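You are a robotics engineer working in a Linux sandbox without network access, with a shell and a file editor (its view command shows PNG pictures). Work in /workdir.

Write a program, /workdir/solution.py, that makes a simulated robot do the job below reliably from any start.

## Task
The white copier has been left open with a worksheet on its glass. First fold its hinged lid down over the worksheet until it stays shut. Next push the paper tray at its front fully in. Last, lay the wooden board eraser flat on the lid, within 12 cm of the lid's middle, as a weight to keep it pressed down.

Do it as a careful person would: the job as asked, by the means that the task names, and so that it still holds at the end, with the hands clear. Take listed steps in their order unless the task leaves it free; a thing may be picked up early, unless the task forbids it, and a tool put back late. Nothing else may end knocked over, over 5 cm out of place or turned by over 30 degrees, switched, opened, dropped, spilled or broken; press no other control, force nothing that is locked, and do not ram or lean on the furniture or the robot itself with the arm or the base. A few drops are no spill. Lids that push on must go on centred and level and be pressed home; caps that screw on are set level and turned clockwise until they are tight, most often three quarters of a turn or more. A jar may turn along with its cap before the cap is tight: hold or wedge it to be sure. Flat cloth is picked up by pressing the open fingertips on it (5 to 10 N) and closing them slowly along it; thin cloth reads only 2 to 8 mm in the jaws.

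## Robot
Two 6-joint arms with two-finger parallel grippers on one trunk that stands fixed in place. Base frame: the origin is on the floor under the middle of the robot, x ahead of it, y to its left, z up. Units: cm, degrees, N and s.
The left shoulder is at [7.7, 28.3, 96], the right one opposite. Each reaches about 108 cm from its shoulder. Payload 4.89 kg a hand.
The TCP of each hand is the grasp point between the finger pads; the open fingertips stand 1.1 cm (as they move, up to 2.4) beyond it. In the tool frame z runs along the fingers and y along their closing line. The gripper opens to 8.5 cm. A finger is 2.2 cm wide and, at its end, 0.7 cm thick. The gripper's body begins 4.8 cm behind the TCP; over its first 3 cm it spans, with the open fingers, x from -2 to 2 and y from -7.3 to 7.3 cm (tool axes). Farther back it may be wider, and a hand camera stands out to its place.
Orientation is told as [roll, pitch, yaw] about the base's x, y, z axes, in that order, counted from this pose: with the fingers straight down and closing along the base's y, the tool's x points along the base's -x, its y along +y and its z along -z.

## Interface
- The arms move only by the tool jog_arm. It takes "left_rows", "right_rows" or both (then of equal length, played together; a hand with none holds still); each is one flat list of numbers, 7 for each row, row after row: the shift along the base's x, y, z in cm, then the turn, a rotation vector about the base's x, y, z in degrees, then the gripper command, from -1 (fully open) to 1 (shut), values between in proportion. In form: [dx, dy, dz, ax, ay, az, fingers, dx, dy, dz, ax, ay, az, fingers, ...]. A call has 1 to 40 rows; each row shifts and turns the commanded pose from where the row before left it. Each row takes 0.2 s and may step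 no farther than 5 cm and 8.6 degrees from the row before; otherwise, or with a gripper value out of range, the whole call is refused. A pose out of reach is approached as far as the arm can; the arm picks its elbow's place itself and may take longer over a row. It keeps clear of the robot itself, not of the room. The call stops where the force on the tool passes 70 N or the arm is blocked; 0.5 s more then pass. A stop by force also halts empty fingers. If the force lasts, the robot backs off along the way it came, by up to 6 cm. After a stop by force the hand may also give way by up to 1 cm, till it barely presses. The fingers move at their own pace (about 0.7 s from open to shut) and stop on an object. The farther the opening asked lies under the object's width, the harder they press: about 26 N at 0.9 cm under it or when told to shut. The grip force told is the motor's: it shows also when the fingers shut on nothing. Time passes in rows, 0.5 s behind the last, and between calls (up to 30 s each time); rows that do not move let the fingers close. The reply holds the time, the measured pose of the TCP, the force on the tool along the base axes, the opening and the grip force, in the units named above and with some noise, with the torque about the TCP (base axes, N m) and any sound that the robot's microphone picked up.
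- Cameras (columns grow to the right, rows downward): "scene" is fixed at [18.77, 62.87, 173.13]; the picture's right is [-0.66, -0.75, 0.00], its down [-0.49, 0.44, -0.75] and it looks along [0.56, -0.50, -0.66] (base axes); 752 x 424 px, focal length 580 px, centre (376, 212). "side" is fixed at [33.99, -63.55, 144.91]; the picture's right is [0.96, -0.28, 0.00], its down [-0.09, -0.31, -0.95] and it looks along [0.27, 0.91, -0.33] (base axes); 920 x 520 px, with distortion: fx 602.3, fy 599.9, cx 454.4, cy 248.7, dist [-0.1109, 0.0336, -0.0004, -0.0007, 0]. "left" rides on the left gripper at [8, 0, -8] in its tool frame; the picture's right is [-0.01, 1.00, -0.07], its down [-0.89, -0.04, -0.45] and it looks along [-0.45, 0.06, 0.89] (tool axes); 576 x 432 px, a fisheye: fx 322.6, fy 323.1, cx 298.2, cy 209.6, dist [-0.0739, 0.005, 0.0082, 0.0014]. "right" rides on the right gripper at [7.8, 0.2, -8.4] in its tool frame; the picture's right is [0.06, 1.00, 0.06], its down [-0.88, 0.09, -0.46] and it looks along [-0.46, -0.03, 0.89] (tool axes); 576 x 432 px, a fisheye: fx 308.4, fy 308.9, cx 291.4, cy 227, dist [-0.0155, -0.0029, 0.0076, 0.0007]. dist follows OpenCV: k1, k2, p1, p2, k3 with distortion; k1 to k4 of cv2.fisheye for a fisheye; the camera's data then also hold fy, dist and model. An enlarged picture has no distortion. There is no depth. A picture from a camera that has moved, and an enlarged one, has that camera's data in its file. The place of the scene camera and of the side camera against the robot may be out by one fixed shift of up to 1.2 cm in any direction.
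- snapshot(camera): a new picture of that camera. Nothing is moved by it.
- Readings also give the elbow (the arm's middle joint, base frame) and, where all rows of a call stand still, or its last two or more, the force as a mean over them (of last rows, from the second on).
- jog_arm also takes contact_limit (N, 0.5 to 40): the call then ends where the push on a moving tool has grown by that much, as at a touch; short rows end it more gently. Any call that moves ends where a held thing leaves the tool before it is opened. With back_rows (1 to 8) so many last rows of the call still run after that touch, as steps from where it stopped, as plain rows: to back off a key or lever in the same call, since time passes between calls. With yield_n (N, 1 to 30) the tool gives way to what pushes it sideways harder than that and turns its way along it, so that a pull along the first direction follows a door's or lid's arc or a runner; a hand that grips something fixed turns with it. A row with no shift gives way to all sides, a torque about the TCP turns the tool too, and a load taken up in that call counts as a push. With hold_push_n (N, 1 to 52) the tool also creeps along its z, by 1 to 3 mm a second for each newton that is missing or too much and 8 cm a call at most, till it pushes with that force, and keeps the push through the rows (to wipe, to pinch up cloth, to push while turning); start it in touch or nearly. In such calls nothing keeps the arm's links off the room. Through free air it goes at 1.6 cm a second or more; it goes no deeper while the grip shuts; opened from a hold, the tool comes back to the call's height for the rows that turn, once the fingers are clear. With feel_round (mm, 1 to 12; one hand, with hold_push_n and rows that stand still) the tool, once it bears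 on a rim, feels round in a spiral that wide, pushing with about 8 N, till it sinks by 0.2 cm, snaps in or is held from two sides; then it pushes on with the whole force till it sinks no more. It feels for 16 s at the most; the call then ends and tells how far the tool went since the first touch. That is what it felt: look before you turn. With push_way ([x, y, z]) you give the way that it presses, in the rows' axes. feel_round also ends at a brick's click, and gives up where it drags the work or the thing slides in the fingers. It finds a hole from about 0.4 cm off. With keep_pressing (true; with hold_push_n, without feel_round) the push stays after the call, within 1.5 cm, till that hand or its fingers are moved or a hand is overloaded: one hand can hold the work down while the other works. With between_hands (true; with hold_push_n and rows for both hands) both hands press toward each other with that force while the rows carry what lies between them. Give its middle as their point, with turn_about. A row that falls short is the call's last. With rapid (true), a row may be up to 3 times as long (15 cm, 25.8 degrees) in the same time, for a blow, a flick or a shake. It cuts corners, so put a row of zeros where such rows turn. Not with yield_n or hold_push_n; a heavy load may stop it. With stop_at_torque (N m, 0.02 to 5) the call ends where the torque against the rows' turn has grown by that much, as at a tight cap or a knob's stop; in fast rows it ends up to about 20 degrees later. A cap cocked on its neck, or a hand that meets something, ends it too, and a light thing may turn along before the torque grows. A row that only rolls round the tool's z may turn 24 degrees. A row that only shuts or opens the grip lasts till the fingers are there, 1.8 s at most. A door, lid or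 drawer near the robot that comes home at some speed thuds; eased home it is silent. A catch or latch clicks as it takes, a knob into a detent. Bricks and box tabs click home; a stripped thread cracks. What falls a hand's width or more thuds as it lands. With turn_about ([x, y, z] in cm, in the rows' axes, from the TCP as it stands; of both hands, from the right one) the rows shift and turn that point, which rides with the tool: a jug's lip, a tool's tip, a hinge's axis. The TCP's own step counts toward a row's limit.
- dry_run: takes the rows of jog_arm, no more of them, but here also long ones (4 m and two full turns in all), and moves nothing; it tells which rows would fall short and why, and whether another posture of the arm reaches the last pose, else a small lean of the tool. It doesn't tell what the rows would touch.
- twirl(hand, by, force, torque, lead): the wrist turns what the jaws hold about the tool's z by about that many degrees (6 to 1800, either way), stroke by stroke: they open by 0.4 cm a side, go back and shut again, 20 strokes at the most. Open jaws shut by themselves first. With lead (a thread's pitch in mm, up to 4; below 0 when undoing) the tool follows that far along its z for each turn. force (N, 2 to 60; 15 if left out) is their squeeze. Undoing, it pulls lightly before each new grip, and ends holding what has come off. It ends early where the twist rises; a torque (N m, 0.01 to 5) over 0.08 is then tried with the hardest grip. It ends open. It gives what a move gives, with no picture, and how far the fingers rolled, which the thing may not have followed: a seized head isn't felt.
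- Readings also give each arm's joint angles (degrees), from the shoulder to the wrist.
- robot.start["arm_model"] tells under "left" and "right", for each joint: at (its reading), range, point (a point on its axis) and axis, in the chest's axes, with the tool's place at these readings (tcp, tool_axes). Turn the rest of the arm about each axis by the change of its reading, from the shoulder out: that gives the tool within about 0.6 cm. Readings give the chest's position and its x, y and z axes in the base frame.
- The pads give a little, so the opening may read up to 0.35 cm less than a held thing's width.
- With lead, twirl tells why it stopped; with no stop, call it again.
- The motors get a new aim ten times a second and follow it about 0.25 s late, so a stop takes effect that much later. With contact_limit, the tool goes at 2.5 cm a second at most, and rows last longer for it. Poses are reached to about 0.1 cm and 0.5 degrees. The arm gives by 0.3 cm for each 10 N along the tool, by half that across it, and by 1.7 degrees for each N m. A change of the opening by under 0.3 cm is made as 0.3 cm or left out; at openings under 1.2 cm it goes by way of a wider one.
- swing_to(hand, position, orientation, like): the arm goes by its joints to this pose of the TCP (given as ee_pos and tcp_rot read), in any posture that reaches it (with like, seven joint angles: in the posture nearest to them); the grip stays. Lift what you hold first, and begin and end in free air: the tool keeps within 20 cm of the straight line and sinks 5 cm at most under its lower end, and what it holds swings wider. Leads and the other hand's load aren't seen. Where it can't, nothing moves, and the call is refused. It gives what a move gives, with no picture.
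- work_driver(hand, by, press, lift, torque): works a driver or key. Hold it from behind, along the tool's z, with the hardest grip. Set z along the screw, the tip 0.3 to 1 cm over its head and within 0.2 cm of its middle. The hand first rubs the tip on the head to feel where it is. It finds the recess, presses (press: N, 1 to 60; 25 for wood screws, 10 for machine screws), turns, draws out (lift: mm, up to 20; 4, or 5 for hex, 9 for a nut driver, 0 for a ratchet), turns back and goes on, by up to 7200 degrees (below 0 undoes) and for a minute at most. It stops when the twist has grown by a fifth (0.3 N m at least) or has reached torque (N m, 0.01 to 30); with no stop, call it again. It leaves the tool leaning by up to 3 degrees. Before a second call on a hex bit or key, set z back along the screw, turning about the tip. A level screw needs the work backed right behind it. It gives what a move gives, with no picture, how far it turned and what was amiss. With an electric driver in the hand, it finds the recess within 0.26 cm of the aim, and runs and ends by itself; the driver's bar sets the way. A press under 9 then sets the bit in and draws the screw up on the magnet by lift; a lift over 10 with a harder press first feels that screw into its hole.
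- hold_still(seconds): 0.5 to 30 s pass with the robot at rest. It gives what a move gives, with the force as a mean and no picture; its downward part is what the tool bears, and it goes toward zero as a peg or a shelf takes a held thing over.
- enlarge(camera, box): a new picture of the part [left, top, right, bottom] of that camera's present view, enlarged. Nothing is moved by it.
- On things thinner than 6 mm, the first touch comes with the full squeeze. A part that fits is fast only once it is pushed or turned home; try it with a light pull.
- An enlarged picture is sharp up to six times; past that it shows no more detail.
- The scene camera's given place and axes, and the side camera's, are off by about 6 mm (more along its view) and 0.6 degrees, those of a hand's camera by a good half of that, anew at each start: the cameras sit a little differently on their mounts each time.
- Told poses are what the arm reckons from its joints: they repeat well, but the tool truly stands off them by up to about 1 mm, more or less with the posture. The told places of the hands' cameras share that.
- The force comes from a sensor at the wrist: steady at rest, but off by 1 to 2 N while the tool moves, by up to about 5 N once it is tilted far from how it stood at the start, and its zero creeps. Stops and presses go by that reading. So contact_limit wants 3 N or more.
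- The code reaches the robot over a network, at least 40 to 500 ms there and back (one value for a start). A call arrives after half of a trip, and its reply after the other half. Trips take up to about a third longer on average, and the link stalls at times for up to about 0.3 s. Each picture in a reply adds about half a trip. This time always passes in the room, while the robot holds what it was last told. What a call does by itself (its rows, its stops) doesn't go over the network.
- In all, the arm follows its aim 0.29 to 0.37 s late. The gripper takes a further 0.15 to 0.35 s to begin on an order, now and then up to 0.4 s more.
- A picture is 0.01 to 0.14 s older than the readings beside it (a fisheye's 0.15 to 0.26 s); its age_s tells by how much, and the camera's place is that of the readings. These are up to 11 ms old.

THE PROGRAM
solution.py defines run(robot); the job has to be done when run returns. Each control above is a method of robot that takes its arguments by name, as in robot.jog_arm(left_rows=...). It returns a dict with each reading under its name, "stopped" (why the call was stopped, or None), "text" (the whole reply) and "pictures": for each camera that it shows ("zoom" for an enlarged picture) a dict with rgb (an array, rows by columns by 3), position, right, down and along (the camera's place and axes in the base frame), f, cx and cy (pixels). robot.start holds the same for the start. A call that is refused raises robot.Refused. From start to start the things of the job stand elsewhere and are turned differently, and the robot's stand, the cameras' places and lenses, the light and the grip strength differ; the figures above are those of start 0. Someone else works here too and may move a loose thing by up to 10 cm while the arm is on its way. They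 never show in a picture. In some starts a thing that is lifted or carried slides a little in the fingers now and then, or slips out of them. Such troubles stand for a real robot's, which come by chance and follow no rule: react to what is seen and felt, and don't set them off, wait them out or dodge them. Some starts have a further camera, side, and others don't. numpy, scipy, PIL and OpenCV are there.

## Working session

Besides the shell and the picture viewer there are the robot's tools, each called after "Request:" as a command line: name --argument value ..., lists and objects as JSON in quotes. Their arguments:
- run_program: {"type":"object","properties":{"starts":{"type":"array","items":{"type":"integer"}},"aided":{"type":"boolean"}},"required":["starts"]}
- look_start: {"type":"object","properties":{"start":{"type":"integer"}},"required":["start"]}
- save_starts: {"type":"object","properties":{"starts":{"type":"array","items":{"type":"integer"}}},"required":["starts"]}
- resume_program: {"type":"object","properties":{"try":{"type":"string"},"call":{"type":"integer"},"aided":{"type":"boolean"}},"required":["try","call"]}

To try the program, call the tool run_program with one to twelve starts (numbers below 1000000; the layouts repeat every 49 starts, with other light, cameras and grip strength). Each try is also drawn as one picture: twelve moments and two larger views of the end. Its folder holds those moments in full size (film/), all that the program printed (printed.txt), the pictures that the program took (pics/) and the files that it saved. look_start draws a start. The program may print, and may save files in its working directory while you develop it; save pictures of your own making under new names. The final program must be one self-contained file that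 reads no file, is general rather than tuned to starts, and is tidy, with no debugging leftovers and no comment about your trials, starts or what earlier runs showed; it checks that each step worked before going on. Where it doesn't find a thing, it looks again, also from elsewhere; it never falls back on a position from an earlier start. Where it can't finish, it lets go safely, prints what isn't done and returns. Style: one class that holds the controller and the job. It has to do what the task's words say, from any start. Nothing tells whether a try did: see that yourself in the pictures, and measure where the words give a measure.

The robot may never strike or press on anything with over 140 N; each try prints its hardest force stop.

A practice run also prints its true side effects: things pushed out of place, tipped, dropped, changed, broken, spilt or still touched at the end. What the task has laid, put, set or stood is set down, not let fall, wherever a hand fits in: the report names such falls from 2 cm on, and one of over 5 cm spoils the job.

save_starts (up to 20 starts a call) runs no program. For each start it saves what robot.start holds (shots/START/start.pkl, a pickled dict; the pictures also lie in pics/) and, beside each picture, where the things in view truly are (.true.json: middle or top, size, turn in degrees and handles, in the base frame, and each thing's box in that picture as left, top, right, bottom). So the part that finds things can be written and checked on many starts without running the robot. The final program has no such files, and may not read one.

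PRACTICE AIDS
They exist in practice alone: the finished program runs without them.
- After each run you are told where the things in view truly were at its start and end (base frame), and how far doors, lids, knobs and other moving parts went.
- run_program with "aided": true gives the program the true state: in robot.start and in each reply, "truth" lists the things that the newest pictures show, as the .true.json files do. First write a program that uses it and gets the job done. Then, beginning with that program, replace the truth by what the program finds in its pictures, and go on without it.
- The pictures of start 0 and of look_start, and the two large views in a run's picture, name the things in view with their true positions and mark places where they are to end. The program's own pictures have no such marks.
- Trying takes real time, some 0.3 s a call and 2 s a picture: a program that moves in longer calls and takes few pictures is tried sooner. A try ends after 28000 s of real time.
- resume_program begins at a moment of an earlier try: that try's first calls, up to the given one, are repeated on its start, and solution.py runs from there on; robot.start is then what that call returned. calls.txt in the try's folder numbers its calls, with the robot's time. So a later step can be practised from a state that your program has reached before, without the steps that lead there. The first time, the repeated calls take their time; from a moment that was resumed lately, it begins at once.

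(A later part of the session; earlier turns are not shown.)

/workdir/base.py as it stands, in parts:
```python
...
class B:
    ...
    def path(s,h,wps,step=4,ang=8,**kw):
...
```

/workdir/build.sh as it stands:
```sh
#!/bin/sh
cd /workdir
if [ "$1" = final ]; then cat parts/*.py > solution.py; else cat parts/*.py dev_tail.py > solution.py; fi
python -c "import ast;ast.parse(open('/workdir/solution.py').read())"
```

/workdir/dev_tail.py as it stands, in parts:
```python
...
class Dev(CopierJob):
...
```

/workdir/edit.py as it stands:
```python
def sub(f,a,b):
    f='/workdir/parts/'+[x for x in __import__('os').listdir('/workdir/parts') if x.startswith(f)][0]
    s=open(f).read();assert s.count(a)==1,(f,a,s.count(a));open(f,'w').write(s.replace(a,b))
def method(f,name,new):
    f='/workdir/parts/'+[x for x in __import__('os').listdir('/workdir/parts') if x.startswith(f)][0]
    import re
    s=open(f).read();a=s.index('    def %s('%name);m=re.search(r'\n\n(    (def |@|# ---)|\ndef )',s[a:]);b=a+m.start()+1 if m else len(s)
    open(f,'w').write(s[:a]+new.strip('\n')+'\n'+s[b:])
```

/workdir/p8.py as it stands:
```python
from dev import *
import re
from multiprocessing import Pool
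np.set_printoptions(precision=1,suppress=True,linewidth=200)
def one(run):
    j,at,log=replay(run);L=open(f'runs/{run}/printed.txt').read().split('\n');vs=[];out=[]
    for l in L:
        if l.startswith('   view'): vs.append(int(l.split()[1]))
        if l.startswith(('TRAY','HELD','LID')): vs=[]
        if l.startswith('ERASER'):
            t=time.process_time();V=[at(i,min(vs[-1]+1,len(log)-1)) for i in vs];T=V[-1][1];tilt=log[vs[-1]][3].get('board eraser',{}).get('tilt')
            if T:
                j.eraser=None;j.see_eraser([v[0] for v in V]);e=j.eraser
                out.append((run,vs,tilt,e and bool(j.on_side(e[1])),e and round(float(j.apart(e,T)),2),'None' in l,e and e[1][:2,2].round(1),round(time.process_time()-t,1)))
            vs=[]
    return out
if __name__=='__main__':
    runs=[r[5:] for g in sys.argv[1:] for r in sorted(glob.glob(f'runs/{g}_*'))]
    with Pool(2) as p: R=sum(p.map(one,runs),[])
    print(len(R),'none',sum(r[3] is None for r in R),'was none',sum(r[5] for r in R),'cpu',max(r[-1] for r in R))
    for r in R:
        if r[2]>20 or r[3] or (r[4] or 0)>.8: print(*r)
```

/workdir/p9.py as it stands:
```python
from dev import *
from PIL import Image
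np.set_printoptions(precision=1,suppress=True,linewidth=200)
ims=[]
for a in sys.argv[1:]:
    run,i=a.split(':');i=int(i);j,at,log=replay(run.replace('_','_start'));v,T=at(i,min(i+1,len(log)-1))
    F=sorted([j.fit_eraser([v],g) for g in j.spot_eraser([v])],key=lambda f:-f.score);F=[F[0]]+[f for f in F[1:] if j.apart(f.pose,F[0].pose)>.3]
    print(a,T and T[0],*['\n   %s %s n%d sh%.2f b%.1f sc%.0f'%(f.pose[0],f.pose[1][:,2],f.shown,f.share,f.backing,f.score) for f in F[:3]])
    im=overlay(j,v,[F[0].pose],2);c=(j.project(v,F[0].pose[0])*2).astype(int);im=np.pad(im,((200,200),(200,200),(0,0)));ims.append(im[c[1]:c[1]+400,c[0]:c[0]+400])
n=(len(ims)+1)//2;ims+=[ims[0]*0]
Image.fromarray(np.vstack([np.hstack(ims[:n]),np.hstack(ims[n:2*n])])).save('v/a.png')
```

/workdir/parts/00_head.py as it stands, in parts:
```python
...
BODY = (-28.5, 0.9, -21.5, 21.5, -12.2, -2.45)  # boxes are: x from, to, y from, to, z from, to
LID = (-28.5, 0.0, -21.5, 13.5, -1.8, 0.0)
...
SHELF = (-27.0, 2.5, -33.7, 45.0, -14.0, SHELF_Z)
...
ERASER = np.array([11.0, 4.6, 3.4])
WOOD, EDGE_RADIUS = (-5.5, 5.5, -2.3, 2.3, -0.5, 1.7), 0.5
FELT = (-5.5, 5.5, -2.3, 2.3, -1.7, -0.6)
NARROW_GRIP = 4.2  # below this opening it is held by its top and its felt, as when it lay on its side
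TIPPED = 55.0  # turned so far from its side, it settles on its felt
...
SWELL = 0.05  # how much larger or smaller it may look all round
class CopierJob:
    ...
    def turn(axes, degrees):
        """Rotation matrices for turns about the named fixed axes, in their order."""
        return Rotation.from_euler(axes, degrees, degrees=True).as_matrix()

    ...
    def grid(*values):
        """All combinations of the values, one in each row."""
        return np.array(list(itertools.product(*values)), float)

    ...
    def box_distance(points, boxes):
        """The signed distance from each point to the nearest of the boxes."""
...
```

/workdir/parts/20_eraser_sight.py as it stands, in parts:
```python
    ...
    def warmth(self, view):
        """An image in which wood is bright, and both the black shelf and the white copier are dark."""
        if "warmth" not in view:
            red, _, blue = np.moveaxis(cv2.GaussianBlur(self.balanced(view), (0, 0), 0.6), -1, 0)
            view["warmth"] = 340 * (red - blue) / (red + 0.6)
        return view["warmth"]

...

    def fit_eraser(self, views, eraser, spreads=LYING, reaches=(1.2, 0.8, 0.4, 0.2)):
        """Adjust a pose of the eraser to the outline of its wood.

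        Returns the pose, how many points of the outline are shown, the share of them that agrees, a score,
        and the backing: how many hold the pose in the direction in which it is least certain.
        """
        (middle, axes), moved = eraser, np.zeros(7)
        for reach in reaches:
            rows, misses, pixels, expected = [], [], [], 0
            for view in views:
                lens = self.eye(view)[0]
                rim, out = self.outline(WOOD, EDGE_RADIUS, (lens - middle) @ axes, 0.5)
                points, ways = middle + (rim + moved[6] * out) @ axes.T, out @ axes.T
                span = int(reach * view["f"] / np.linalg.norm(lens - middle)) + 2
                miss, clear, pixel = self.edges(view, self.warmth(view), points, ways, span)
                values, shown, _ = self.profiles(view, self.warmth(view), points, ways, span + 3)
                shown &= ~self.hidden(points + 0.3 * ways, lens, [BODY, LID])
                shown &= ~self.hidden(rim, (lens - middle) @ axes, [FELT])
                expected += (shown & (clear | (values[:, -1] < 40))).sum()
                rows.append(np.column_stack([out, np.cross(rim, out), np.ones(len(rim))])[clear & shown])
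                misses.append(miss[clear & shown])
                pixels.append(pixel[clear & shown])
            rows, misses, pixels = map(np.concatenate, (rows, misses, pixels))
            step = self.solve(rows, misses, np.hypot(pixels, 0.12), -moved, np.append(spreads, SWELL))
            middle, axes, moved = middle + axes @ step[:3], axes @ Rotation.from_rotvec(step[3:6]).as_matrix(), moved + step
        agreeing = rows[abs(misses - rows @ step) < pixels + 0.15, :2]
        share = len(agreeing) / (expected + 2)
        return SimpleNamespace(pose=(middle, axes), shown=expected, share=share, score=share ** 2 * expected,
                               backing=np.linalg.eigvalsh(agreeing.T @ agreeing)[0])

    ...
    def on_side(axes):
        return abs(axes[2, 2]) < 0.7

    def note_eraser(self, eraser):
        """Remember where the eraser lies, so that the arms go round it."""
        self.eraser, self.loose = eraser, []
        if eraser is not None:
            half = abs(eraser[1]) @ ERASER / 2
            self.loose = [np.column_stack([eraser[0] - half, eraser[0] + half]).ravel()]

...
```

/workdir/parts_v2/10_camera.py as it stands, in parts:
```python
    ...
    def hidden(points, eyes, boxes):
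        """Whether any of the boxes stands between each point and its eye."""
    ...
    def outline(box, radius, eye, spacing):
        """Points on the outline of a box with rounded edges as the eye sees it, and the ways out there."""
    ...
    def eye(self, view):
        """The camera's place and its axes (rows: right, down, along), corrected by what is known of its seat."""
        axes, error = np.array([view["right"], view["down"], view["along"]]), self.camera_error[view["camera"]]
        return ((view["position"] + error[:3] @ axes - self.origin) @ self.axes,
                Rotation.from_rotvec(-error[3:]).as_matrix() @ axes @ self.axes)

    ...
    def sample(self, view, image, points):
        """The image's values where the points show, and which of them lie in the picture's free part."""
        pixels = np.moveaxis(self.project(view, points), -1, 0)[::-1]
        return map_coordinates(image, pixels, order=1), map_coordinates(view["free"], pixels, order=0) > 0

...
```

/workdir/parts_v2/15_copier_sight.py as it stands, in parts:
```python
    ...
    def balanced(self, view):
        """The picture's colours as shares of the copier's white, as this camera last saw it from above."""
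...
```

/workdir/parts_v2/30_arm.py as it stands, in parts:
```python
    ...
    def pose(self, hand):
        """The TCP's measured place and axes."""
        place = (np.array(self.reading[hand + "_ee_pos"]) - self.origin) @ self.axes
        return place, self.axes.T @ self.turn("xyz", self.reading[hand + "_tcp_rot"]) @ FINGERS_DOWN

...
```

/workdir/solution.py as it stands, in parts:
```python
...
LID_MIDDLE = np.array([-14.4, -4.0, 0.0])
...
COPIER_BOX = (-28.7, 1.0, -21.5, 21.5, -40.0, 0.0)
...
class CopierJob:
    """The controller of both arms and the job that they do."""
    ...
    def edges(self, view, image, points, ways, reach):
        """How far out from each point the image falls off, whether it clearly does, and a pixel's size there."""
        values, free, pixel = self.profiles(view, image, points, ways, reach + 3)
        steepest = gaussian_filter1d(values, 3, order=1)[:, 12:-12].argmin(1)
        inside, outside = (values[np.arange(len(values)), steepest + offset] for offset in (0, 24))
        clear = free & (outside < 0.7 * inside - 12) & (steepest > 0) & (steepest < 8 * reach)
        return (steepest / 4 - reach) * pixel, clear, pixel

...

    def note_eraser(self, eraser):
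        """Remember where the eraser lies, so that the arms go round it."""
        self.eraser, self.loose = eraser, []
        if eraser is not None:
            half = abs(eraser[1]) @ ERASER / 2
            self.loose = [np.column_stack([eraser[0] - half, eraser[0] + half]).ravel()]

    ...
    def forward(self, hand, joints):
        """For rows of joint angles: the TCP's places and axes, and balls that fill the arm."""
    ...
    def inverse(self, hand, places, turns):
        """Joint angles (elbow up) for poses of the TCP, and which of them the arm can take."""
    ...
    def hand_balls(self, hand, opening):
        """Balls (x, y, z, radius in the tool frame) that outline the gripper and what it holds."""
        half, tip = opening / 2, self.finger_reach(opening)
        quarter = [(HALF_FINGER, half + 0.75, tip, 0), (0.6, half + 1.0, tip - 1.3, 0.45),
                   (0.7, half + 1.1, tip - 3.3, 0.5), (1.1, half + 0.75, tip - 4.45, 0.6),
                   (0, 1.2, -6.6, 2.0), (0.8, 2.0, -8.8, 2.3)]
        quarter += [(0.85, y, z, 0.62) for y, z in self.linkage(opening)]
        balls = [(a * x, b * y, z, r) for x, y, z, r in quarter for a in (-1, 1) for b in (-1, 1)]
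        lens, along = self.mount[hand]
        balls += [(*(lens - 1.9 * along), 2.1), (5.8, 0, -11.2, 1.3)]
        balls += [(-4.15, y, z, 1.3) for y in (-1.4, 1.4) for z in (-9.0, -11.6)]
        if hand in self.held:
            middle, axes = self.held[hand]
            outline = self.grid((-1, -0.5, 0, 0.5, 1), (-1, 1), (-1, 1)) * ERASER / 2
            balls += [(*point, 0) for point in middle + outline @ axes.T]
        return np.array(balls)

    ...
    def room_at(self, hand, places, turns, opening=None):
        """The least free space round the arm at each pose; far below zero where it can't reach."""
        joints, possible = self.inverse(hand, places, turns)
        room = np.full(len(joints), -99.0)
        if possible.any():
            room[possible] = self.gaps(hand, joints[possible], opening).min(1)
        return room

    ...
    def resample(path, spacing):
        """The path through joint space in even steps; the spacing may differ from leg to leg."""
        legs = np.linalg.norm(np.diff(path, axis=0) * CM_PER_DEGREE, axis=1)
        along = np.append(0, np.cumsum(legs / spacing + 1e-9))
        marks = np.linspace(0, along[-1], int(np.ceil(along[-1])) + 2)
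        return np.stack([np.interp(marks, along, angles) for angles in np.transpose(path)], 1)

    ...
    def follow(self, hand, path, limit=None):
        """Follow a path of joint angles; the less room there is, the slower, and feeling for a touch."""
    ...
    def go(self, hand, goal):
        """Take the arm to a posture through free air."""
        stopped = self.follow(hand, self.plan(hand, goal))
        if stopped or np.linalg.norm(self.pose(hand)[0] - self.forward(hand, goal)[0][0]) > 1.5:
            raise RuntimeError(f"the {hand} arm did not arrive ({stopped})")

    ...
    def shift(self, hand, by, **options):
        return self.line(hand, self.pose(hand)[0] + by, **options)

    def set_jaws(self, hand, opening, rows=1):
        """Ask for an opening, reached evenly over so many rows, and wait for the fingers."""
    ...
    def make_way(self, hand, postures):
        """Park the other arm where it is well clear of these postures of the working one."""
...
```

View /workdir/v/a.png

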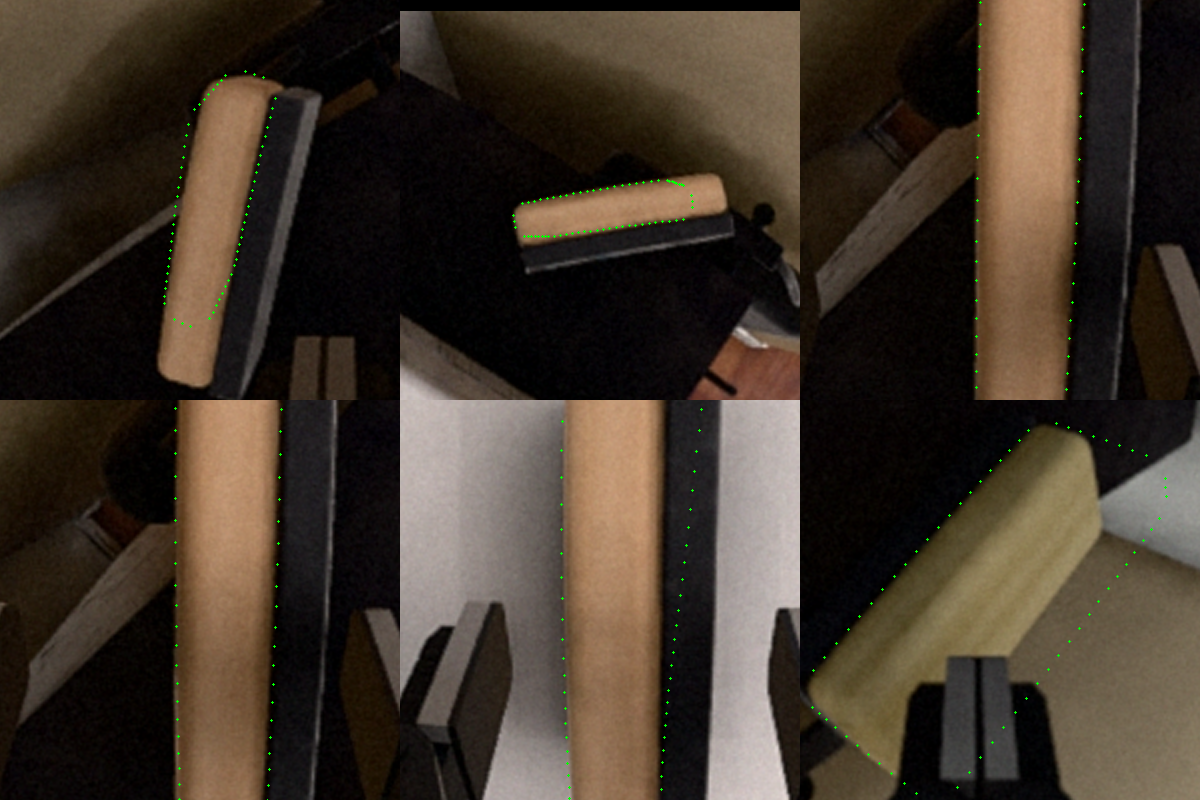

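```bash
cd /workdir && cat > /tmp/e8.py <<'EOF'
import sys; sys.path.insert(0,'/workdir')
from edit import *
sub('20','''        (middle, axes), moved = eraser, np.zeros(7)
''','''        (middle, axes), moved = eraser, np.zeros(7)
        order = [0, 2, 1, 3, 5, 4] if self.on_side(axes) else list(range(6))
''')
sub('20','np.append(spreads, SWELL)','np.append(spreads[order], SWELL)')
sub('20','''            middle, axes, moved = middle + axes @ step[:3], axes @ Rotation.from_rotvec(step[3:6]).as_matrix(), moved + step
''','''            middle, axes = middle + axes @ step[:3], axes @ Rotation.from_rotvec(step[3:6]).as_matrix()
            moved += step
''')
sub('20','pixels + 0.15, :2]','pixels + 0.15][:, order[:2]]')
EOF
python /tmp/e8.py; OMP_NUM_THREADS=1 python p8.py "01[789]" "02[01348]"
```

```text
296 none 12 was none 17 cpu 0.5
017_start5 [21] 0 True 1.1 False [-0.4  0.9] 0.2
018_start10 [18] 0 False 1.96 False [-0.  0.] 0.2
018_start3 [18, 19, 20] 0 False 8.45 False [0. 0.] 0.5
018_start4 [21] 1 False 25.81 False [ 0. -0.] 0.2
021_start9 [25] 0 False 29.4 False [ 0. -0.] 0.2
028_start99 [16] 90 True 1.56 True [-0.7  0.7] 0.2
028_start99 [17] 90 True 1.33 False [-0.7  0.7] 0.2
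028_start99 [18] 90 True 1.19 False [-0.7  0.7] 0.2
028_start99 [19] 90 True 1.22 True [-0.7  0.7] 0.2
028_start99 [20] 90 True 1.47 False [-0.7  0.7] 0.2
028_start99 [21] 90 True 1.27 False [-0.7  0.7] 0.2
028_start99 [22] 90 True 1.23 True [-0.7  0.7] 0.2
028_start99 [23] 90 True 1.95 False [-0.7  0.7] 0.2
028_start99 [24] 90 True 1.25 False [-0.7  0.7] 0.2
028_start99 [25] 90 True 1.25 True [-0.7  0.7] 0.2
028_start99 [26] 90 True 2.0 False [-0.7  0.7] 0.2
028_start99 [27] 90 True 1.22 False [-0.7  0.7] 0.2
028_start99 [28] 90 True 1.26 True [-0.7  0.7] 0.2
028_start99 [29] 90 True 1.99 False [-0.7  0.7] 0.2
028_start99 [30] 90 True 1.26 False [-0.7  0.7] 0.2
028_start99 [31] 90 True 1.23 False [-0.7  0.7] 0.2
028_start99 [34] 90 True 1.14 False [-0.7  0.7] 0.2
```

```bash
cd /workdir && cat > /tmp/e9.py <<'EOF'
import sys; sys.path.insert(0,'/workdir')
from edit import *
method('20','spot_eraser','''
    def spot_eraser(self, views, support, roll):
        """Likely poses of the eraser on the shelf or the lid, lying on its felt or rolled onto its side."""
        face = self.turn("x", roll)
        height, wood = abs(face[2]) @ ERASER, np.mean(WOOD[4:]) * Z
        top = self.grid(np.arange(-38, 12, 0.4), np.arange(-44, 54, 0.4), [support[5] + height]).reshape(125, -1, 3)
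        patch = self.grid(range(-19, 20), range(-19, 20), [0]).reshape(39, 39, 3) * 0.4
        plane, found = 0, []
        for view in views:
            lens = self.eye(view)[0]
            values, free = self.sample(view, self.warmth(view), top)
            behind = top + (top - lens) * (height + 0.1) / (lens[2] - top[..., 2:])
            free &= ~self.hidden(top, lens, [BODY, LID]) & (self.box_distance(behind, [support]) < 0)
            plane = plane + np.float32(np.clip(values / 60, 0, 1) - 0.5) * free
        for heading in self.turn("z", np.arange(0, 180, 5)[:, None]):
            beyond = self.box_distance(patch @ heading @ face + wood, [WOOD])
            pattern = np.float32(beyond < 0) - np.float32(0.6) * ((beyond > 0) & (beyond < 1.5))
            _, score, _, (column, row) = cv2.minMaxLoc(cv2.matchTemplate(plane, pattern, cv2.TM_CCORR))
            found.append((score, top[row + 19, column + 19] - height / 2 * Z, heading))
        _, middle, heading = max(found, key=lambda option: option[0])
        return [(middle + 1.3 * heading @ aside - axes @ wood * (1, 1, 0), axes)
                for axes in (heading @ self.turn("x", way) for way in {roll, -roll}) for aside in (0 * X, X, -X, Y, -Y)]
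''')
method('20','see_eraser','''
    def see_eraser(self, views, trusted=False):
        """Note where the views show the eraser. A trusted pose is kept unless they speak against it."""
        guesses = [self.eraser] if self.eraser else []
        for support, roll in itertools.product((SHELF, LID), (0, 90)):
            guesses += self.spot_eraser(views, support, roll)
        fits = [self.fit_eraser(views, guess) for guess in guesses]
        for fit in fits:
            if self.on_side(fit.pose[1]):
                fit.score *= 0.7 + 0.2 * self.felt_shown(views[-1], fit.pose)
        top = max(fit.score for fit in fits)
        sure = [fit for fit in fits if fit.share > 0.58 and fit.backing > 2.5 and fit.score > 0.8 * top]
        if sure:
            self.note_eraser(max(sure, key=lambda fit: fit.score).pose)
        elif not trusted or (fits[0].shown > 10 and fits[0].share < 0.4):
            self.note_eraser(None)

    def felt_shown(self, view, eraser):
        """The share of the felt's upper side that looks dark grey, for an eraser that lies on its side."""
        middle, axes = eraser
        points = middle + self.grid(range(-5, 6), [0], (-1.3, -0.9)) @ axes.T + ERASER[1] / 2 * Z
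        values, free = self.sample(view, self.balanced(view)[..., 2], points)
        return np.mean(free & (values > 0.09) & (values < 0.4))
''')
EOF
python /tmp/e9.py; OMP_NUM_THREADS=1 python p8.py "01[789]" "02[01348]"
```

```text
296 none 9 was none 17 cpu 1.1
018_start10 [18] 0 False 1.96 False [-0.  0.] 0.4
018_start3 [18, 19, 20] 0 False 8.45 False [0. 0.] 1.0
018_start4 [21] 1 False 25.81 False [ 0. -0.] 0.4
019_start30 [20] 0 False 14.36 False [0. 0.] 0.5
021_start9 [25] 0 False 29.4 False [ 0. -0.] 0.4
028_start99 [16] 90 True 1.55 True [-0.7  0.7] 0.4
028_start99 [17] 90 True 1.33 False [-0.7  0.7] 0.4
028_start99 [18] 90 True 0.09 False [ 0.7 -0.7] 0.4
028_start99 [19] 90 True 0.07 True [ 0.7 -0.7] 0.4
028_start99 [20] 90 True 1.48 False [-0.7  0.7] 0.4
028_start99 [21] 90 True 0.09 False [ 0.7 -0.7] 0.4
028_start99 [22] 90 True 0.05 True [ 0.7 -0.7] 0.4
028_start99 [23] 90 False 2.38 False [0. 0.] 0.4
028_start99 [24] 90 True 0.08 False [ 0.7 -0.7] 0.4
028_start99 [25] 90 True 0.07 True [ 0.7 -0.7] 0.4
028_start99 [26] 90 False 2.42 False [0. 0.] 0.4
028_start99 [27] 90 True 0.08 False [ 0.7 -0.7] 0.4
028_start99 [28] 90 True 0.07 True [ 0.7 -0.7] 0.4
028_start99 [29] 90 False 2.4 False [0. 0.] 0.4
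028_start99 [30] 90 True 0.08 False [ 0.7 -0.7] 0.4
028_start99 [31] 90 True 0.06 False [ 0.7 -0.7] 0.4
028_start99 [34] 90 True 0.11 False [ 0.7 -0.7] 0.4
```

```bash
cd /workdir && sed -i 's/for g in j.spot_eraser(\[v\])\]/for su in (SHELF,LID) for ro in (0,90) for g in j.spot_eraser([v],su,ro)]/; s/sc%.0f.%(/sc%.0f felt %.1f'"'"'%(/; s/f.backing,f.score)/f.backing,f.score,j.felt_shown(v,f.pose))/' p9.py && python p9.py 028_99:16 028_99:17 028_99:20 028_99:23 028_99:26 019_30:20
```

```text
028_99:16 [-17.6 -32.3  -9.9] 
   [-16.7 -33.5  -9.9] [-0.7  0.7 -0. ] n64 sh0.83 b9.8 sc44 felt 0.1 
   [-17.7 -32.3  -9.9] [ 0.7 -0.7  0. ] n34 sh0.89 b10.5 sc27 felt 0.8 
   [-17.7 -32.3  -9.9] [ 0.7 -0.7  0. ] n34 sh0.89 b10.5 sc27 felt 0.8
028_99:17 [-17.6 -32.3  -9.9] 
   [-16.7 -33.2  -9.9] [-0.7  0.7 -0. ] n56 sh0.97 b10.9 sc52 felt 0.0 
   [-16.3 -32.7  -9.9] [-0.7  0.7 -0. ] n58 sh0.75 b0.4 sc33 felt 0.0 
   [-17.6 -32.3  -9.9] [ 0.7 -0.7 -0. ] n30 sh0.94 b10.5 sc26 felt 1.0
028_99:20 [-17.6 -32.4  -9.9] 
   [-16.5 -33.4  -9.9] [-0.7  0.7 -0. ] n54 sh0.91 b9.3 sc45 felt 0.2 
   [-16.  -32.9  -9.9] [-0.7  0.7 -0. ] n55 sh0.67 b0.6 sc24 felt 0.2 
   [-15.6 -32.5  -9.9] [-0.7  0.7 -0. ] n57 sh0.63 b0.6 sc22 felt 0.1
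028_99:23 [-17.6 -32.4  -9.9] 
   [-16.2 -33.7  -9.9] [-0.7  0.7 -0. ] n43 sh0.76 b11.7 sc25 felt 0.2 
   [-16.  -34.  -10.5] [0. 0. 1.] n37 sh0.74 b6.7 sc20 felt 0.0 
   [-16.  -34.  -10.5] [0. 0. 1.] n37 sh0.72 b6.4 sc19 felt 0.0
028_99:26 [-17.6 -32.4  -9.9] 
   [-16.1 -33.7  -9.9] [-0.7  0.7 -0. ] n43 sh0.73 b11.4 sc23 felt 0.2 
   [-15.9 -34.  -10.5] [0. 0. 1.] n36 sh0.74 b6.4 sc20 felt 0.2 
   [-15.9 -34.  -10.5] [0. 0. 1.] n36 sh0.74 b6.4 sc20 felt 0.2
019_30:20 [-12.4 -26.2 -10.5] 
   [-23.3 -20.1 -10.5] [0. 0. 1.] n26 sh0.89 b5.0 sc21 felt 0.6 
   [-20.7 -20.1 -10.5] [-0.  0.  1.] n21 sh0.91 b0.0 sc18 felt 0.5 
   [-22.  -20.1 -10.5] [-0.  0.  1.] n21 sh0.91 b0.0 sc18 felt 0.7
```

View /workdir/v/a.png

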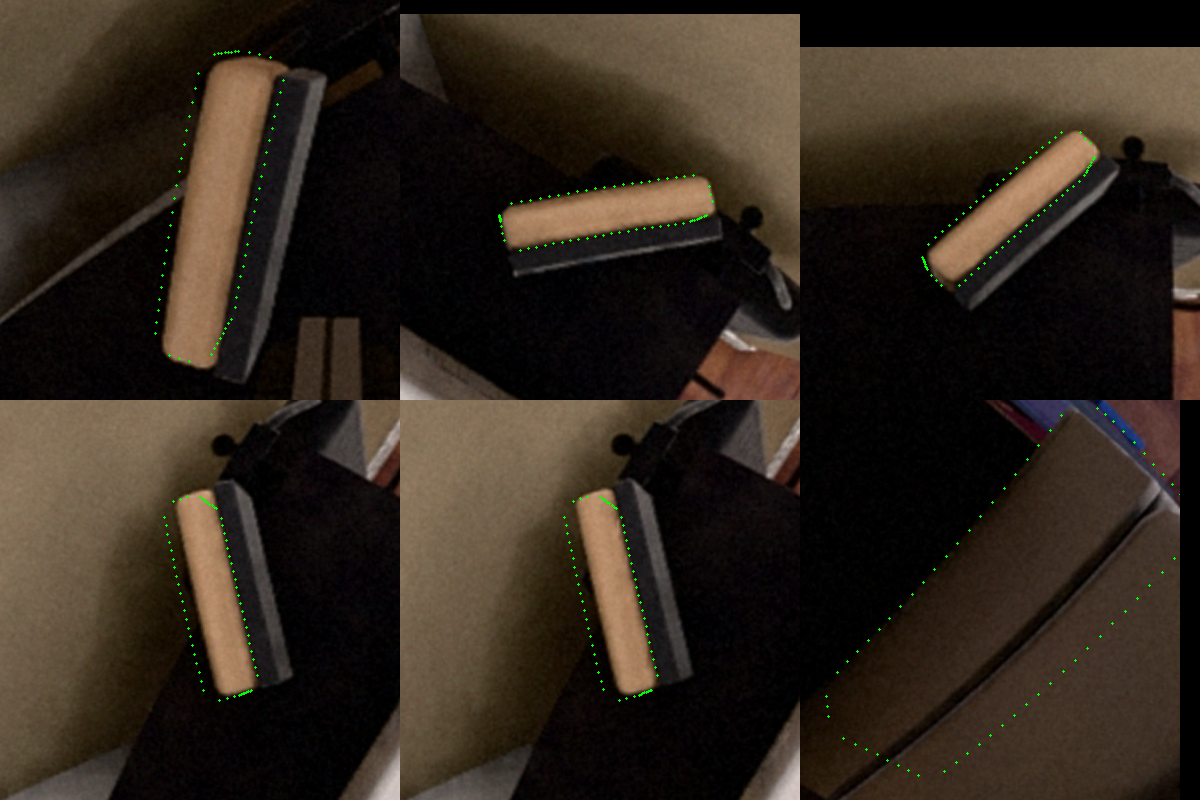

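```bash
cd /workdir && cat > /tmp/e10.py <<'EOF'
import sys; sys.path.insert(0,'/workdir')
from edit import *
sub('00','FELT = (-5.5, 5.5, -2.3, 2.3, -1.7, -0.6)\n','')
sub('20','''                shown &= ~self.hidden(rim, (lens - middle) @ axes, [FELT])
''','')
sub('20','self.outline(WOOD, EDGE_RADIUS, (lens - middle) @ axes, 0.5)','self.wood_outline((lens - middle) @ axes)')
sub('20','''    def fit_eraser(self''','''    def wood_outline(self, eye):
        """The outline of the wood in the eraser's own frame; from the felt's side only its near flank shows."""
        box = np.array(WOOD)
        if eye[2] < WOOD[4]:
            box[2:4] = np.sign(eye[1]) * (WOOD[3] - EDGE_RADIUS) + np.array([-EDGE_RADIUS, EDGE_RADIUS])
        return self.outline(box, EDGE_RADIUS, eye, 0.5)

    def fit_eraser(self''')
sub('20','''        for fit in fits:
            if self.on_side(fit.pose[1]):
                fit.score *= 0.7 + 0.2 * self.felt_shown(views[-1], fit.pose)
''','''        for fit in fits:
            middle, axes = fit.pose
            if self.box_distance(middle + np.outer((-4, 0, 4), axes[:, 0]), [BODY]).min() < 0.5:
                fit.score = 0.0
            elif self.on_side(axes):
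                fit.score *= 0.6 + 0.35 * self.felt_shown(views[-1], fit.pose)
''')
EOF
python /tmp/e10.py; OMP_NUM_THREADS=1 python p8.py "01[789]" "02[01348]"
```

```text
296 none 9 was none 17 cpu 1.0
018_start10 [18] 0 False 1.96 False [-0.  0.] 0.4
018_start3 [18, 19, 20] 0 False 8.45 False [0. 0.] 0.9
018_start4 [21] 1 False 25.81 False [ 0. -0.] 0.4
019_start30 [20] 0 True 13.02 False [-0.  1.] 0.5
021_start9 [25] 0 False 29.4 False [ 0. -0.] 0.4
028_start99 [16] 90 True 0.02 True [ 0.7 -0.7] 0.4
028_start99 [17] 90 True 0.06 False [ 0.7 -0.7] 0.4
028_start99 [18] 90 True 0.09 False [ 0.7 -0.7] 0.4
028_start99 [19] 90 True 0.07 True [ 0.7 -0.7] 0.4
028_start99 [20] 90 True 1.48 False [-0.7  0.7] 0.4
028_start99 [21] 90 True 0.08 False [ 0.7 -0.7] 0.4
028_start99 [22] 90 True 0.05 True [ 0.7 -0.7] 0.4
028_start99 [23] 90 True 0.07 False [ 0.7 -0.7] 0.4
028_start99 [24] 90 True 0.08 False [ 0.7 -0.7] 0.4
028_start99 [25] 90 True 0.07 True [ 0.7 -0.7] 0.4
028_start99 [26] 90 True 0.14 False [ 0.7 -0.7] 0.4
028_start99 [27] 90 True 0.08 False [ 0.7 -0.7] 0.4
028_start99 [28] 90 True 0.07 True [ 0.7 -0.7] 0.4
028_start99 [29] 90 True 0.11 False [ 0.7 -0.7] 0.4
028_start99 [30] 90 True 0.08 False [ 0.7 -0.7] 0.4
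028_start99 [31] 90 True 0.06 False [ 0.7 -0.7] 0.4
028_start99 [34] 90 True 1.14 False [-0.7  0.7] 0.4
```

```bash
cd /workdir && cat > /tmp/e11.py <<'EOF'
import sys; sys.path.insert(0,'/workdir')
from edit import *
sub('20','''            middle, axes = fit.pose
            if self.box_distance(middle + np.outer((-4, 0, 4), axes[:, 0]), [BODY]).min() < 0.5:
                fit.score = 0.0
            elif self.on_side(axes):
''','''            if self.box_distance(self.eraser_points(fit.pose), [COPIER_BOX]).min() < -0.7:
                fit.score = 0.0
            elif self.on_side(fit.pose[1]):
''')
sub('20','''    def note_eraser(self''','''    def eraser_points(self, eraser):
        """Points along the eraser's four long edges."""
        middle, axes = eraser
        return middle + (self.grid((-1, -0.5, 0, 0.5, 1), (-1, 1), (-1, 1)) * ERASER / 2) @ axes.T

    def note_eraser(self''')
sub('30','''            middle, axes = self.held[hand]
            outline = self.grid((-1, -0.5, 0, 0.5, 1), (-1, 1), (-1, 1)) * ERASER / 2
            balls += [(*point, 0) for point in middle + outline @ axes.T]
''','''            balls += [(*point, 0) for point in self.eraser_points(self.held[hand])]
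''')
EOF
python /tmp/e11.py
python - <<'EOF'
s=open('/workdir/dev_tail.py').read()
a=s.index("    def fit_eraser");b=s.index("    def see_eraser")
open('/workdir/dev_tail.py','w').write(s[:a]+s[b:])
EOF
cat > probe5.py <<'EOF'

def fo(s,hand,path,limit=None):
    if s.held and not hasattr(s,'dropped'):
        s.dropped=1
        if s.origin[1]<-24 and s.origin[0]<95:
            path=s.resample(path,1.);P,R=s.forward(hand,path)[:2];E=P+R@s.held[hand][0];k=np.argmax(E[:,2]>0)
            CopierJob.follow(s,hand,path[:k+1],limit);print('FAULT drop at',E[k]);s.set_jaws(hand,6.5);s.set_jaws(hand,0.);return 'left the tool'
        CopierJob.follow(s,hand,path,limit);m,a=s.held[hand];R=s.pose(hand)[1];ax=(R@a)[:,0];opt=[]
        for sg in (-62,62):
            for yaw in range(-90,91,15):
                T=s.turn('z',yaw)@Rotation.from_rotvec(ax*sg,degrees=True).as_matrix()@R;P=LID_MIDDLE+(-2,-3,6.5)-T@m
                opt.append((min(s.room_at(hand,P,T)[0],1)-abs(yaw)/200,P,T))
        _,P,T=max(opt,key=lambda o:o[0]);q=s.inverse(hand,P,T)[0];s.make_way(hand,q);s.go(hand,q[0]);print('FAULT side',_);s.set_jaws(hand,5.6);s.shift(hand,-5*T[:,2]+Z);s.set_jaws(hand,0.);s.shift(hand,4*Z);return 'left'
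    return CopierJob.follow(s,hand,path,limit)
Dev.follow=fo
EOF
./build.sh; cat probe5.py >> solution.py
```

```text
(no output)
```

Request:
run_program --starts '[99,98,106,107,115]' --aided true

```text
start 99: the program ran to its end; ended at 218 s after 120 calls; force stops 0; side effects: none; picture: runs/029_start99/film.png
truly, at the start (base frame, cm): copier lid middle [82.4, -30.0, 102.6], turned to 52.5 degrees (shut 0.0, open 80.0); copier paper tray middle [62.3, -27.9, 80.5], slid to 10.0 (shut 0.0, open 22.0); board eraser middle [74.0, -55.8, 81.2], turned 62.0 degrees
truly, at the end (base frame, cm): copier lid middle [77.6, -30.5, 90.8], turned to -0.0 degrees (shut 0.0, open 80.0); copier paper tray middle [72.2, -26.8, 80.5], slid to 0.0 (shut 0.0, open 22.0); board eraser middle [77.5, -30.1, 93.4], turned 75.0 degrees
truly, parts that move: copier lid turns from 0 (shut) to 80 (open) degrees: 52.5 at the start, -0 to 52.5 on the way, -0 at the end; copier paper tray slides from 0 (shut) to 220 (open) mm: 100 at the start, -0 to 100 on the way, 0 at the end; copier power key slides from 0 (shut) to 3 (open) mm: -0 at the start, -0 to -0 on the way, -0 at the end; copier copy key slides from 0 (shut) to 3 (open) mm: -0 at the start, -0 to -0 on the way, -0 at the end

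start 98: the program ran to its end; ended at 211 s after 92 calls; force stops 0; side effects: none; picture: runs/029_start98/film.png
truly, at the start (base frame, cm): copier lid middle [78.2, 34.4, 102.5], turned to 50.0 degrees (shut 0.0, open 80.0); copier paper tray middle [61.9, 24.2, 80.9], slid to 9.38 (shut 0.0, open 22.0); board eraser middle [89.5, 10.6, 81.6], turned -92.0 degrees
truly, at the end (base frame, cm): copier lid middle [75.0, 31.3, 91.2], turned to -0.0 degrees (shut 0.0, open 80.0); copier paper tray middle [68.5, 30.8, 80.9], slid to 0.0 (shut 0.0, open 22.0); board eraser middle [74.8, 31.5, 93.8], turned -56.0 degrees
truly, parts that move: copier lid turns from 0 (shut) to 80 (open) degrees: 50 at the start, -0 to 50 on the way, -0 at the end; copier paper tray slides from 0 (shut) to 220 (open) mm: 93.8 at the start, -0 to 93.8 on the way, 0 at the end; copier power key slides from 0 (shut) to 3 (open) mm: -0 at the start, -0 to -0 on the way, -0 at the end; copier copy key slides from 0 (shut) to 3 (open) mm: -0 at the start, -0 to -0 on the way, -0 at the end

start 106: the program ran to its end; ended at 204 s after 83 calls; force stops 0; side effects: none; picture: runs/029_start106/film.png
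truly, at the start (base frame, cm): copier lid middle [98.7, -11.7, 102.9], turned to 50.0 degrees (shut 0.0, open 80.0); copier paper tray middle [79.0, -8.9, 81.3], slid to 10.0 (shut 0.0, open 22.0); board eraser middle [92.6, -36.8, 82.0], turned -89.0 degrees
truly, at the end (base frame, cm): copier lid middle [94.3, -12.0, 91.6], turned to -0.0 degrees (shut 0.0, open 80.0); copier paper tray middle [89.0, -8.1, 81.3], slid to 0.0 (shut 0.0, open 22.0); board eraser middle [94.5, -11.8, 94.2], turned -101.0 degrees
truly, parts that move: copier lid turns from 0 (shut) to 80 (open) degrees: 50 at the start, -0 to 50 on the way, -0 at the end; copier paper tray slides from 0 (shut) to 220 (open) mm: 100 at the start, -0 to 100 on the way, 0 at the end; copier power key slides from 0 (shut) to 3 (open) mm: -0 at the start, -0 to -0 on the way, -0 at the end; copier copy key slides from 0 (shut) to 3 (open) mm: -0 at the start, -0 to -0 on the way, -0 at the end

start 107: the program ran to its end; ended at 262 s after 108 calls; force stops 0; side effects: none; picture: runs/029_start107/film.png
truly, at the start (base frame, cm): copier lid middle [92.2, 5.7, 102.0], turned to 47.8 degrees (shut 0.0, open 80.0); copier paper tray middle [71.4, 7.7, 80.8], slid to 11.47 (shut 0.0, open 22.0); board eraser middle [94.4, -21.8, 81.5], turned 7.0 degrees
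truly, at the end (base frame, cm): copier lid middle [88.2, 5.2, 91.1], turned to -0.0 degrees (shut 0.0, open 80.0); copier paper tray middle [82.8, 8.9, 80.8], slid to 0.0 (shut 0.0, open 22.0); board eraser middle [88.1, 5.5, 93.7], turned 53.0 degrees
truly, parts that move: copier lid turns from 0 (shut) to 80 (open) degrees: 47.8 at the start, -0 to 47.8 on the way, -0 at the end; copier paper tray slides from 0 (shut) to 220 (open) mm: 114.7 at the start, -0 to 114.7 on the way, 0 at the end; copier power key slides from 0 (shut) to 3 (open) mm: -0 at the start, -0 to -0 on the way, -0 at the end; copier copy key slides from 0 (shut) to 3 (open) mm: -0 at the start, -0 to -0 on the way, -0 at the end

start 115: the program ran to its end; ended at 189 s after 84 calls; force stops 0; side effects: none; picture: runs/029_start115/film.png
truly, at the start (base frame, cm): copier lid middle [93.8, -20.0, 101.0], turned to 43.9 degrees (shut 0.0, open 80.0); copier paper tray middle [76.7, -15.5, 80.5], slid to 8.87 (shut 0.0, open 22.0); board eraser middle [87.7, -45.6, 81.2], turned 147.0 degrees
truly, at the end (base frame, cm): copier lid middle [90.4, -20.0, 90.8], turned to -0.0 degrees (shut 0.0, open 80.0); copier paper tray middle [85.5, -15.7, 80.5], slid to 0.0 (shut 0.0, open 22.0); board eraser middle [90.4, -19.8, 93.4], turned 153.0 degrees
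truly, parts that move: copier lid turns from 0 (shut) to 80 (open) degrees: 43.9 at the start, -0 to 43.9 on the way, -0 at the end; copier paper tray slides from 0 (shut) to 220 (open) mm: 88.7 at the start, -0 to 88.7 on the way, 0 at the end; copier power key slides from 0 (shut) to 3 (open) mm: -0 at the start, -0 to -0 on the way, -0 at the end; copier copy key slides from 0 (shut) to 3 (open) mm: -0 at the start, -0 to -0 on the way, -0 at the end
```

```bash
cd /workdir && ./build.sh; n=$(ls runs | tail -1 | cut -c1-3); python odd.py $n | cut -c1-200; for d in runs/${n}_*; do echo == $d; grep -A400 FAULT $d/printed.txt | grep -E "^(FAULT|HELD|ERASER|Not)" | sed 's/  */ /g;s/ tilt 0//g;s/^HELD \[[^]]*\]/HELD/' | cut -c1-110 | head -11; done
```

```text
106 d0 p2 s1 short -0.50 0.01 cop 0.89 0.86 grasp 0.86/1.00 0.16/0.80 F 1 L22 T5 S1 P6 L4 W1
107 d1 p3 s2 short 0.07 -0.19 cop 0.91 0.89 grasp -2.60/-0.80 1.30/2.18 1.19/1.67 0.69/1.01 F 1 L18 T3 S2 D16 L3 P4 W0
115 d0 p2 s1 short -0.07 -0.19 cop 0.82 0.80 grasp 0.76/1.03 1.30/2.20 F 2 L18 T16 S3 P3 L2 W1
98 d0 p2 s2 short -0.13 -0.49 cop 0.87 0.81 grasp 1.45/2.30 1.31/2.20 F 1 L3 T2 S3 L4 P4 W1
99 d0 p2 s1 short 0.10 -0.31 cop 0.90 0.86 grasp 1.44/2.28 1.45/2.21 F 1 L3 T7 S2 P2 L3 W2 
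      LAY 113.2 r 4 [-20.56 -29.43 0.52] F [ 0.2 -0.5 -1.3] op 6.52 gap 0.97 heard: thud 
      TROUBLE RuntimeError('the eraser could not be brought down on the lid') 
      TROUBLE RuntimeError('the eraser could not be brought down on the lid') 
      TROUBLE RuntimeError('the eraser could not be brought down on the lid') 
      Not done: lay the eraser on the lid (the eraser could not be brought down on the lid). 
      WITHDRAW 207.3 r 28 [-14.82 -5.21 4.57] F [ 0.5 -0.5 2.2] op 4.65 gap 2.07 6 stopped in row 3 (right hand): the force on the tool changed by as muc
== runs/029_start106
FAULT side 1.0
ERASER [-12.45 -6.2 1.69] -86 TRUE [-12.42 -6.08 1.78] -86 0
ERASER [-12.46 -6.22 1.67] -87 TRUE [-12.42 -6.08 1.78] -86 0
HELD [-0.02 0.35 2.33] [-13.64 -6.21 5.73] -82 tilt 7 TRUE [-13.33 -6.11 5.48] -85 10
ERASER [-14.24 -4.07 1.69] 75 TRUE [-14.17 -3.94 1.78] 75 0
== runs/029_start107
FAULT side 0.85
ERASER [-15.33 -10.5 1.7 ] 46 TRUE [-15.36 -10.39 1.74] 46 0
ERASER [ -6.09 -12.13 1.69] 46 TRUE [ -5.9 -12.13 1.74] 47 0
ERASER [ -5.96 -12.13 1.68] 46 TRUE [ -5.9 -12.13 1.74] 47 0
HELD [-0.11 0.01 2.15] [ -6.55 -11.46 6.17] 46 TRUE [ -6.52 -11.36 6.24] 47 0
HELD [-0.16 0.03 2.14] [-14.47 -3.92 5.14] 46 tilt 1 TRUE [ -6.52 -11.36 6.24] 47 0
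ERASER [-14.48 -3.97 1.69] 47 TRUE [ -6.52 -11.36 6.24] 47 0
== runs/029_start115
FAULT side 1.0
ERASER [-14.45 -5.25 1.7 ] -26 TRUE [-14.49 -5.24 1.71] -26 0
ERASER [-14.49 -5.22 1.69] -27 TRUE [-14.49 -5.24 1.71] -26 0
HELD [ 0.19 -0.02 1.86] [-14.83 -6.13 6.15] -26 TRUE [-14.87 -6.15 6.21] -26 0
ERASER [-14.37 -3.99 1.69] -26 TRUE [-14.41 -4.04 1.71] -26 0
== runs/029_start98
FAULT side 0.7368632316589354
ERASER [-12.6 -9.12 1.68] 79 TRUE [-12.49 -9.15 1.69] 79 0
ERASER [-12.49 -9.18 1.68] 79 TRUE [-12.49 -9.15 1.69] 79 0
HELD [-0.01 -0.02 1.7 ] [-11.53 -9.43 6.02] 79 TRUE [-11.5 -9.44 6.09] 79 0
HELD [ 0.01 -0.01 1.72] [-14.38 -4.01 5.23] 79 TRUE [-14.4 -3.99 5.29] 79 0
ERASER [-14.38 -4.04 1.7 ] 79 TRUE [-14.33 -3.92 1.69] 79 0
== runs/029_start99
FAULT drop at [-19.98 -28.49 0.54]
ERASER [-18.26 -28.89 -10.5 ] 69 TRUE [-18.32 -28.99 -10.49] 69 0
ERASER [-18.28 -28.84 -10.49] 69 TRUE [-18.32 -28.99 -10.49] 69 0
HELD [-1.45 -0. 0.18] [-18.42 -28.93 -5.04] 69 tilt 14 TRUE [-18.32 -28.99 -5.99] 69 0
HELD [-1.42 -0. 0.2 ] [-14.36 -4.08 5.26] 69 TRUE [-14.46 -4.26 4.31] 69 14
HELD [-1.42 -0. 0.21] [-14.39 -4. 3.9 ] 69 tilt 1 TRUE [-14.45 -4.16 3.01] 69 13
HELD [-1.42 0. 0.22] [-14.37 -3.99 3.93] 69 TRUE [-14.45 -4.16 3.01] 69 14
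HELD [-1.41 0.01 0.23] [-14.42 -4.04 3.89] 69 tilt 1 TRUE [-14.45 -4.16 2.91] 69 13
HELD [-1.42 0.01 0.23] [-14.41 -3.97 3.94] 70 TRUE [-14.45 -4.16 3.01] 70 14
HELD [-1.41 0.01 0.24] [-14.4 -4. 3.88] 69 TRUE [-14.45 -4.16 3.01] 69 13
HELD [-1.43 0.01 0.23] [-14.4 -4. 3.85] 70 TRUE [-14.45 -4.16 3.01] 70 13
```

```bash
cd /workdir && ls && ls runs | tail -3 && cat build.sh && wc -l parts/*
```

```text
aided_tail.py
base.py
brief.sh
build.sh
dev.py
dev_tail.py
edit.py
fitpush.py
g1.py
g2.py
g3.py
g4.py
g5.py
g6.py
g7.py
g8.py
g9.py
kin.py
lib.py
mont.py
odd.py
p1.py
p2.py
p3.py
p4.py
p5.py
p6.py
p7.py
p8.py
p9.py
parts
parts_nudge
parts_v2
pics
probe2.py
probe3.py
probe4.py
probe5.py
probe_tail.py
runs
shots
sim.py
solution.py
start0
summ.py
t.py
v
029_start115
029_start98
029_start99
#!/bin/sh
cd /workdir
if [ "$1" = final ]; then cat parts/*.py > solution.py; else cat parts/*.py dev_tail.py > solution.py; fi
python -c "import ast;ast.parse(open('/workdir/solution.py').read())"
  126 parts/00_head.py
  111 parts/10_camera.py
  141 parts/15_copier_sight.py
  126 parts/20_eraser_sight.py
  130 parts/30_arm.py
  203 parts/40_motion.py
   69 parts/45_view.py
   67 parts/50_copier_steps.py
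  108 parts/60_grasp.py
  159 parts/70_eraser_steps.py
   42 parts/80_job.py
 1282 total
```

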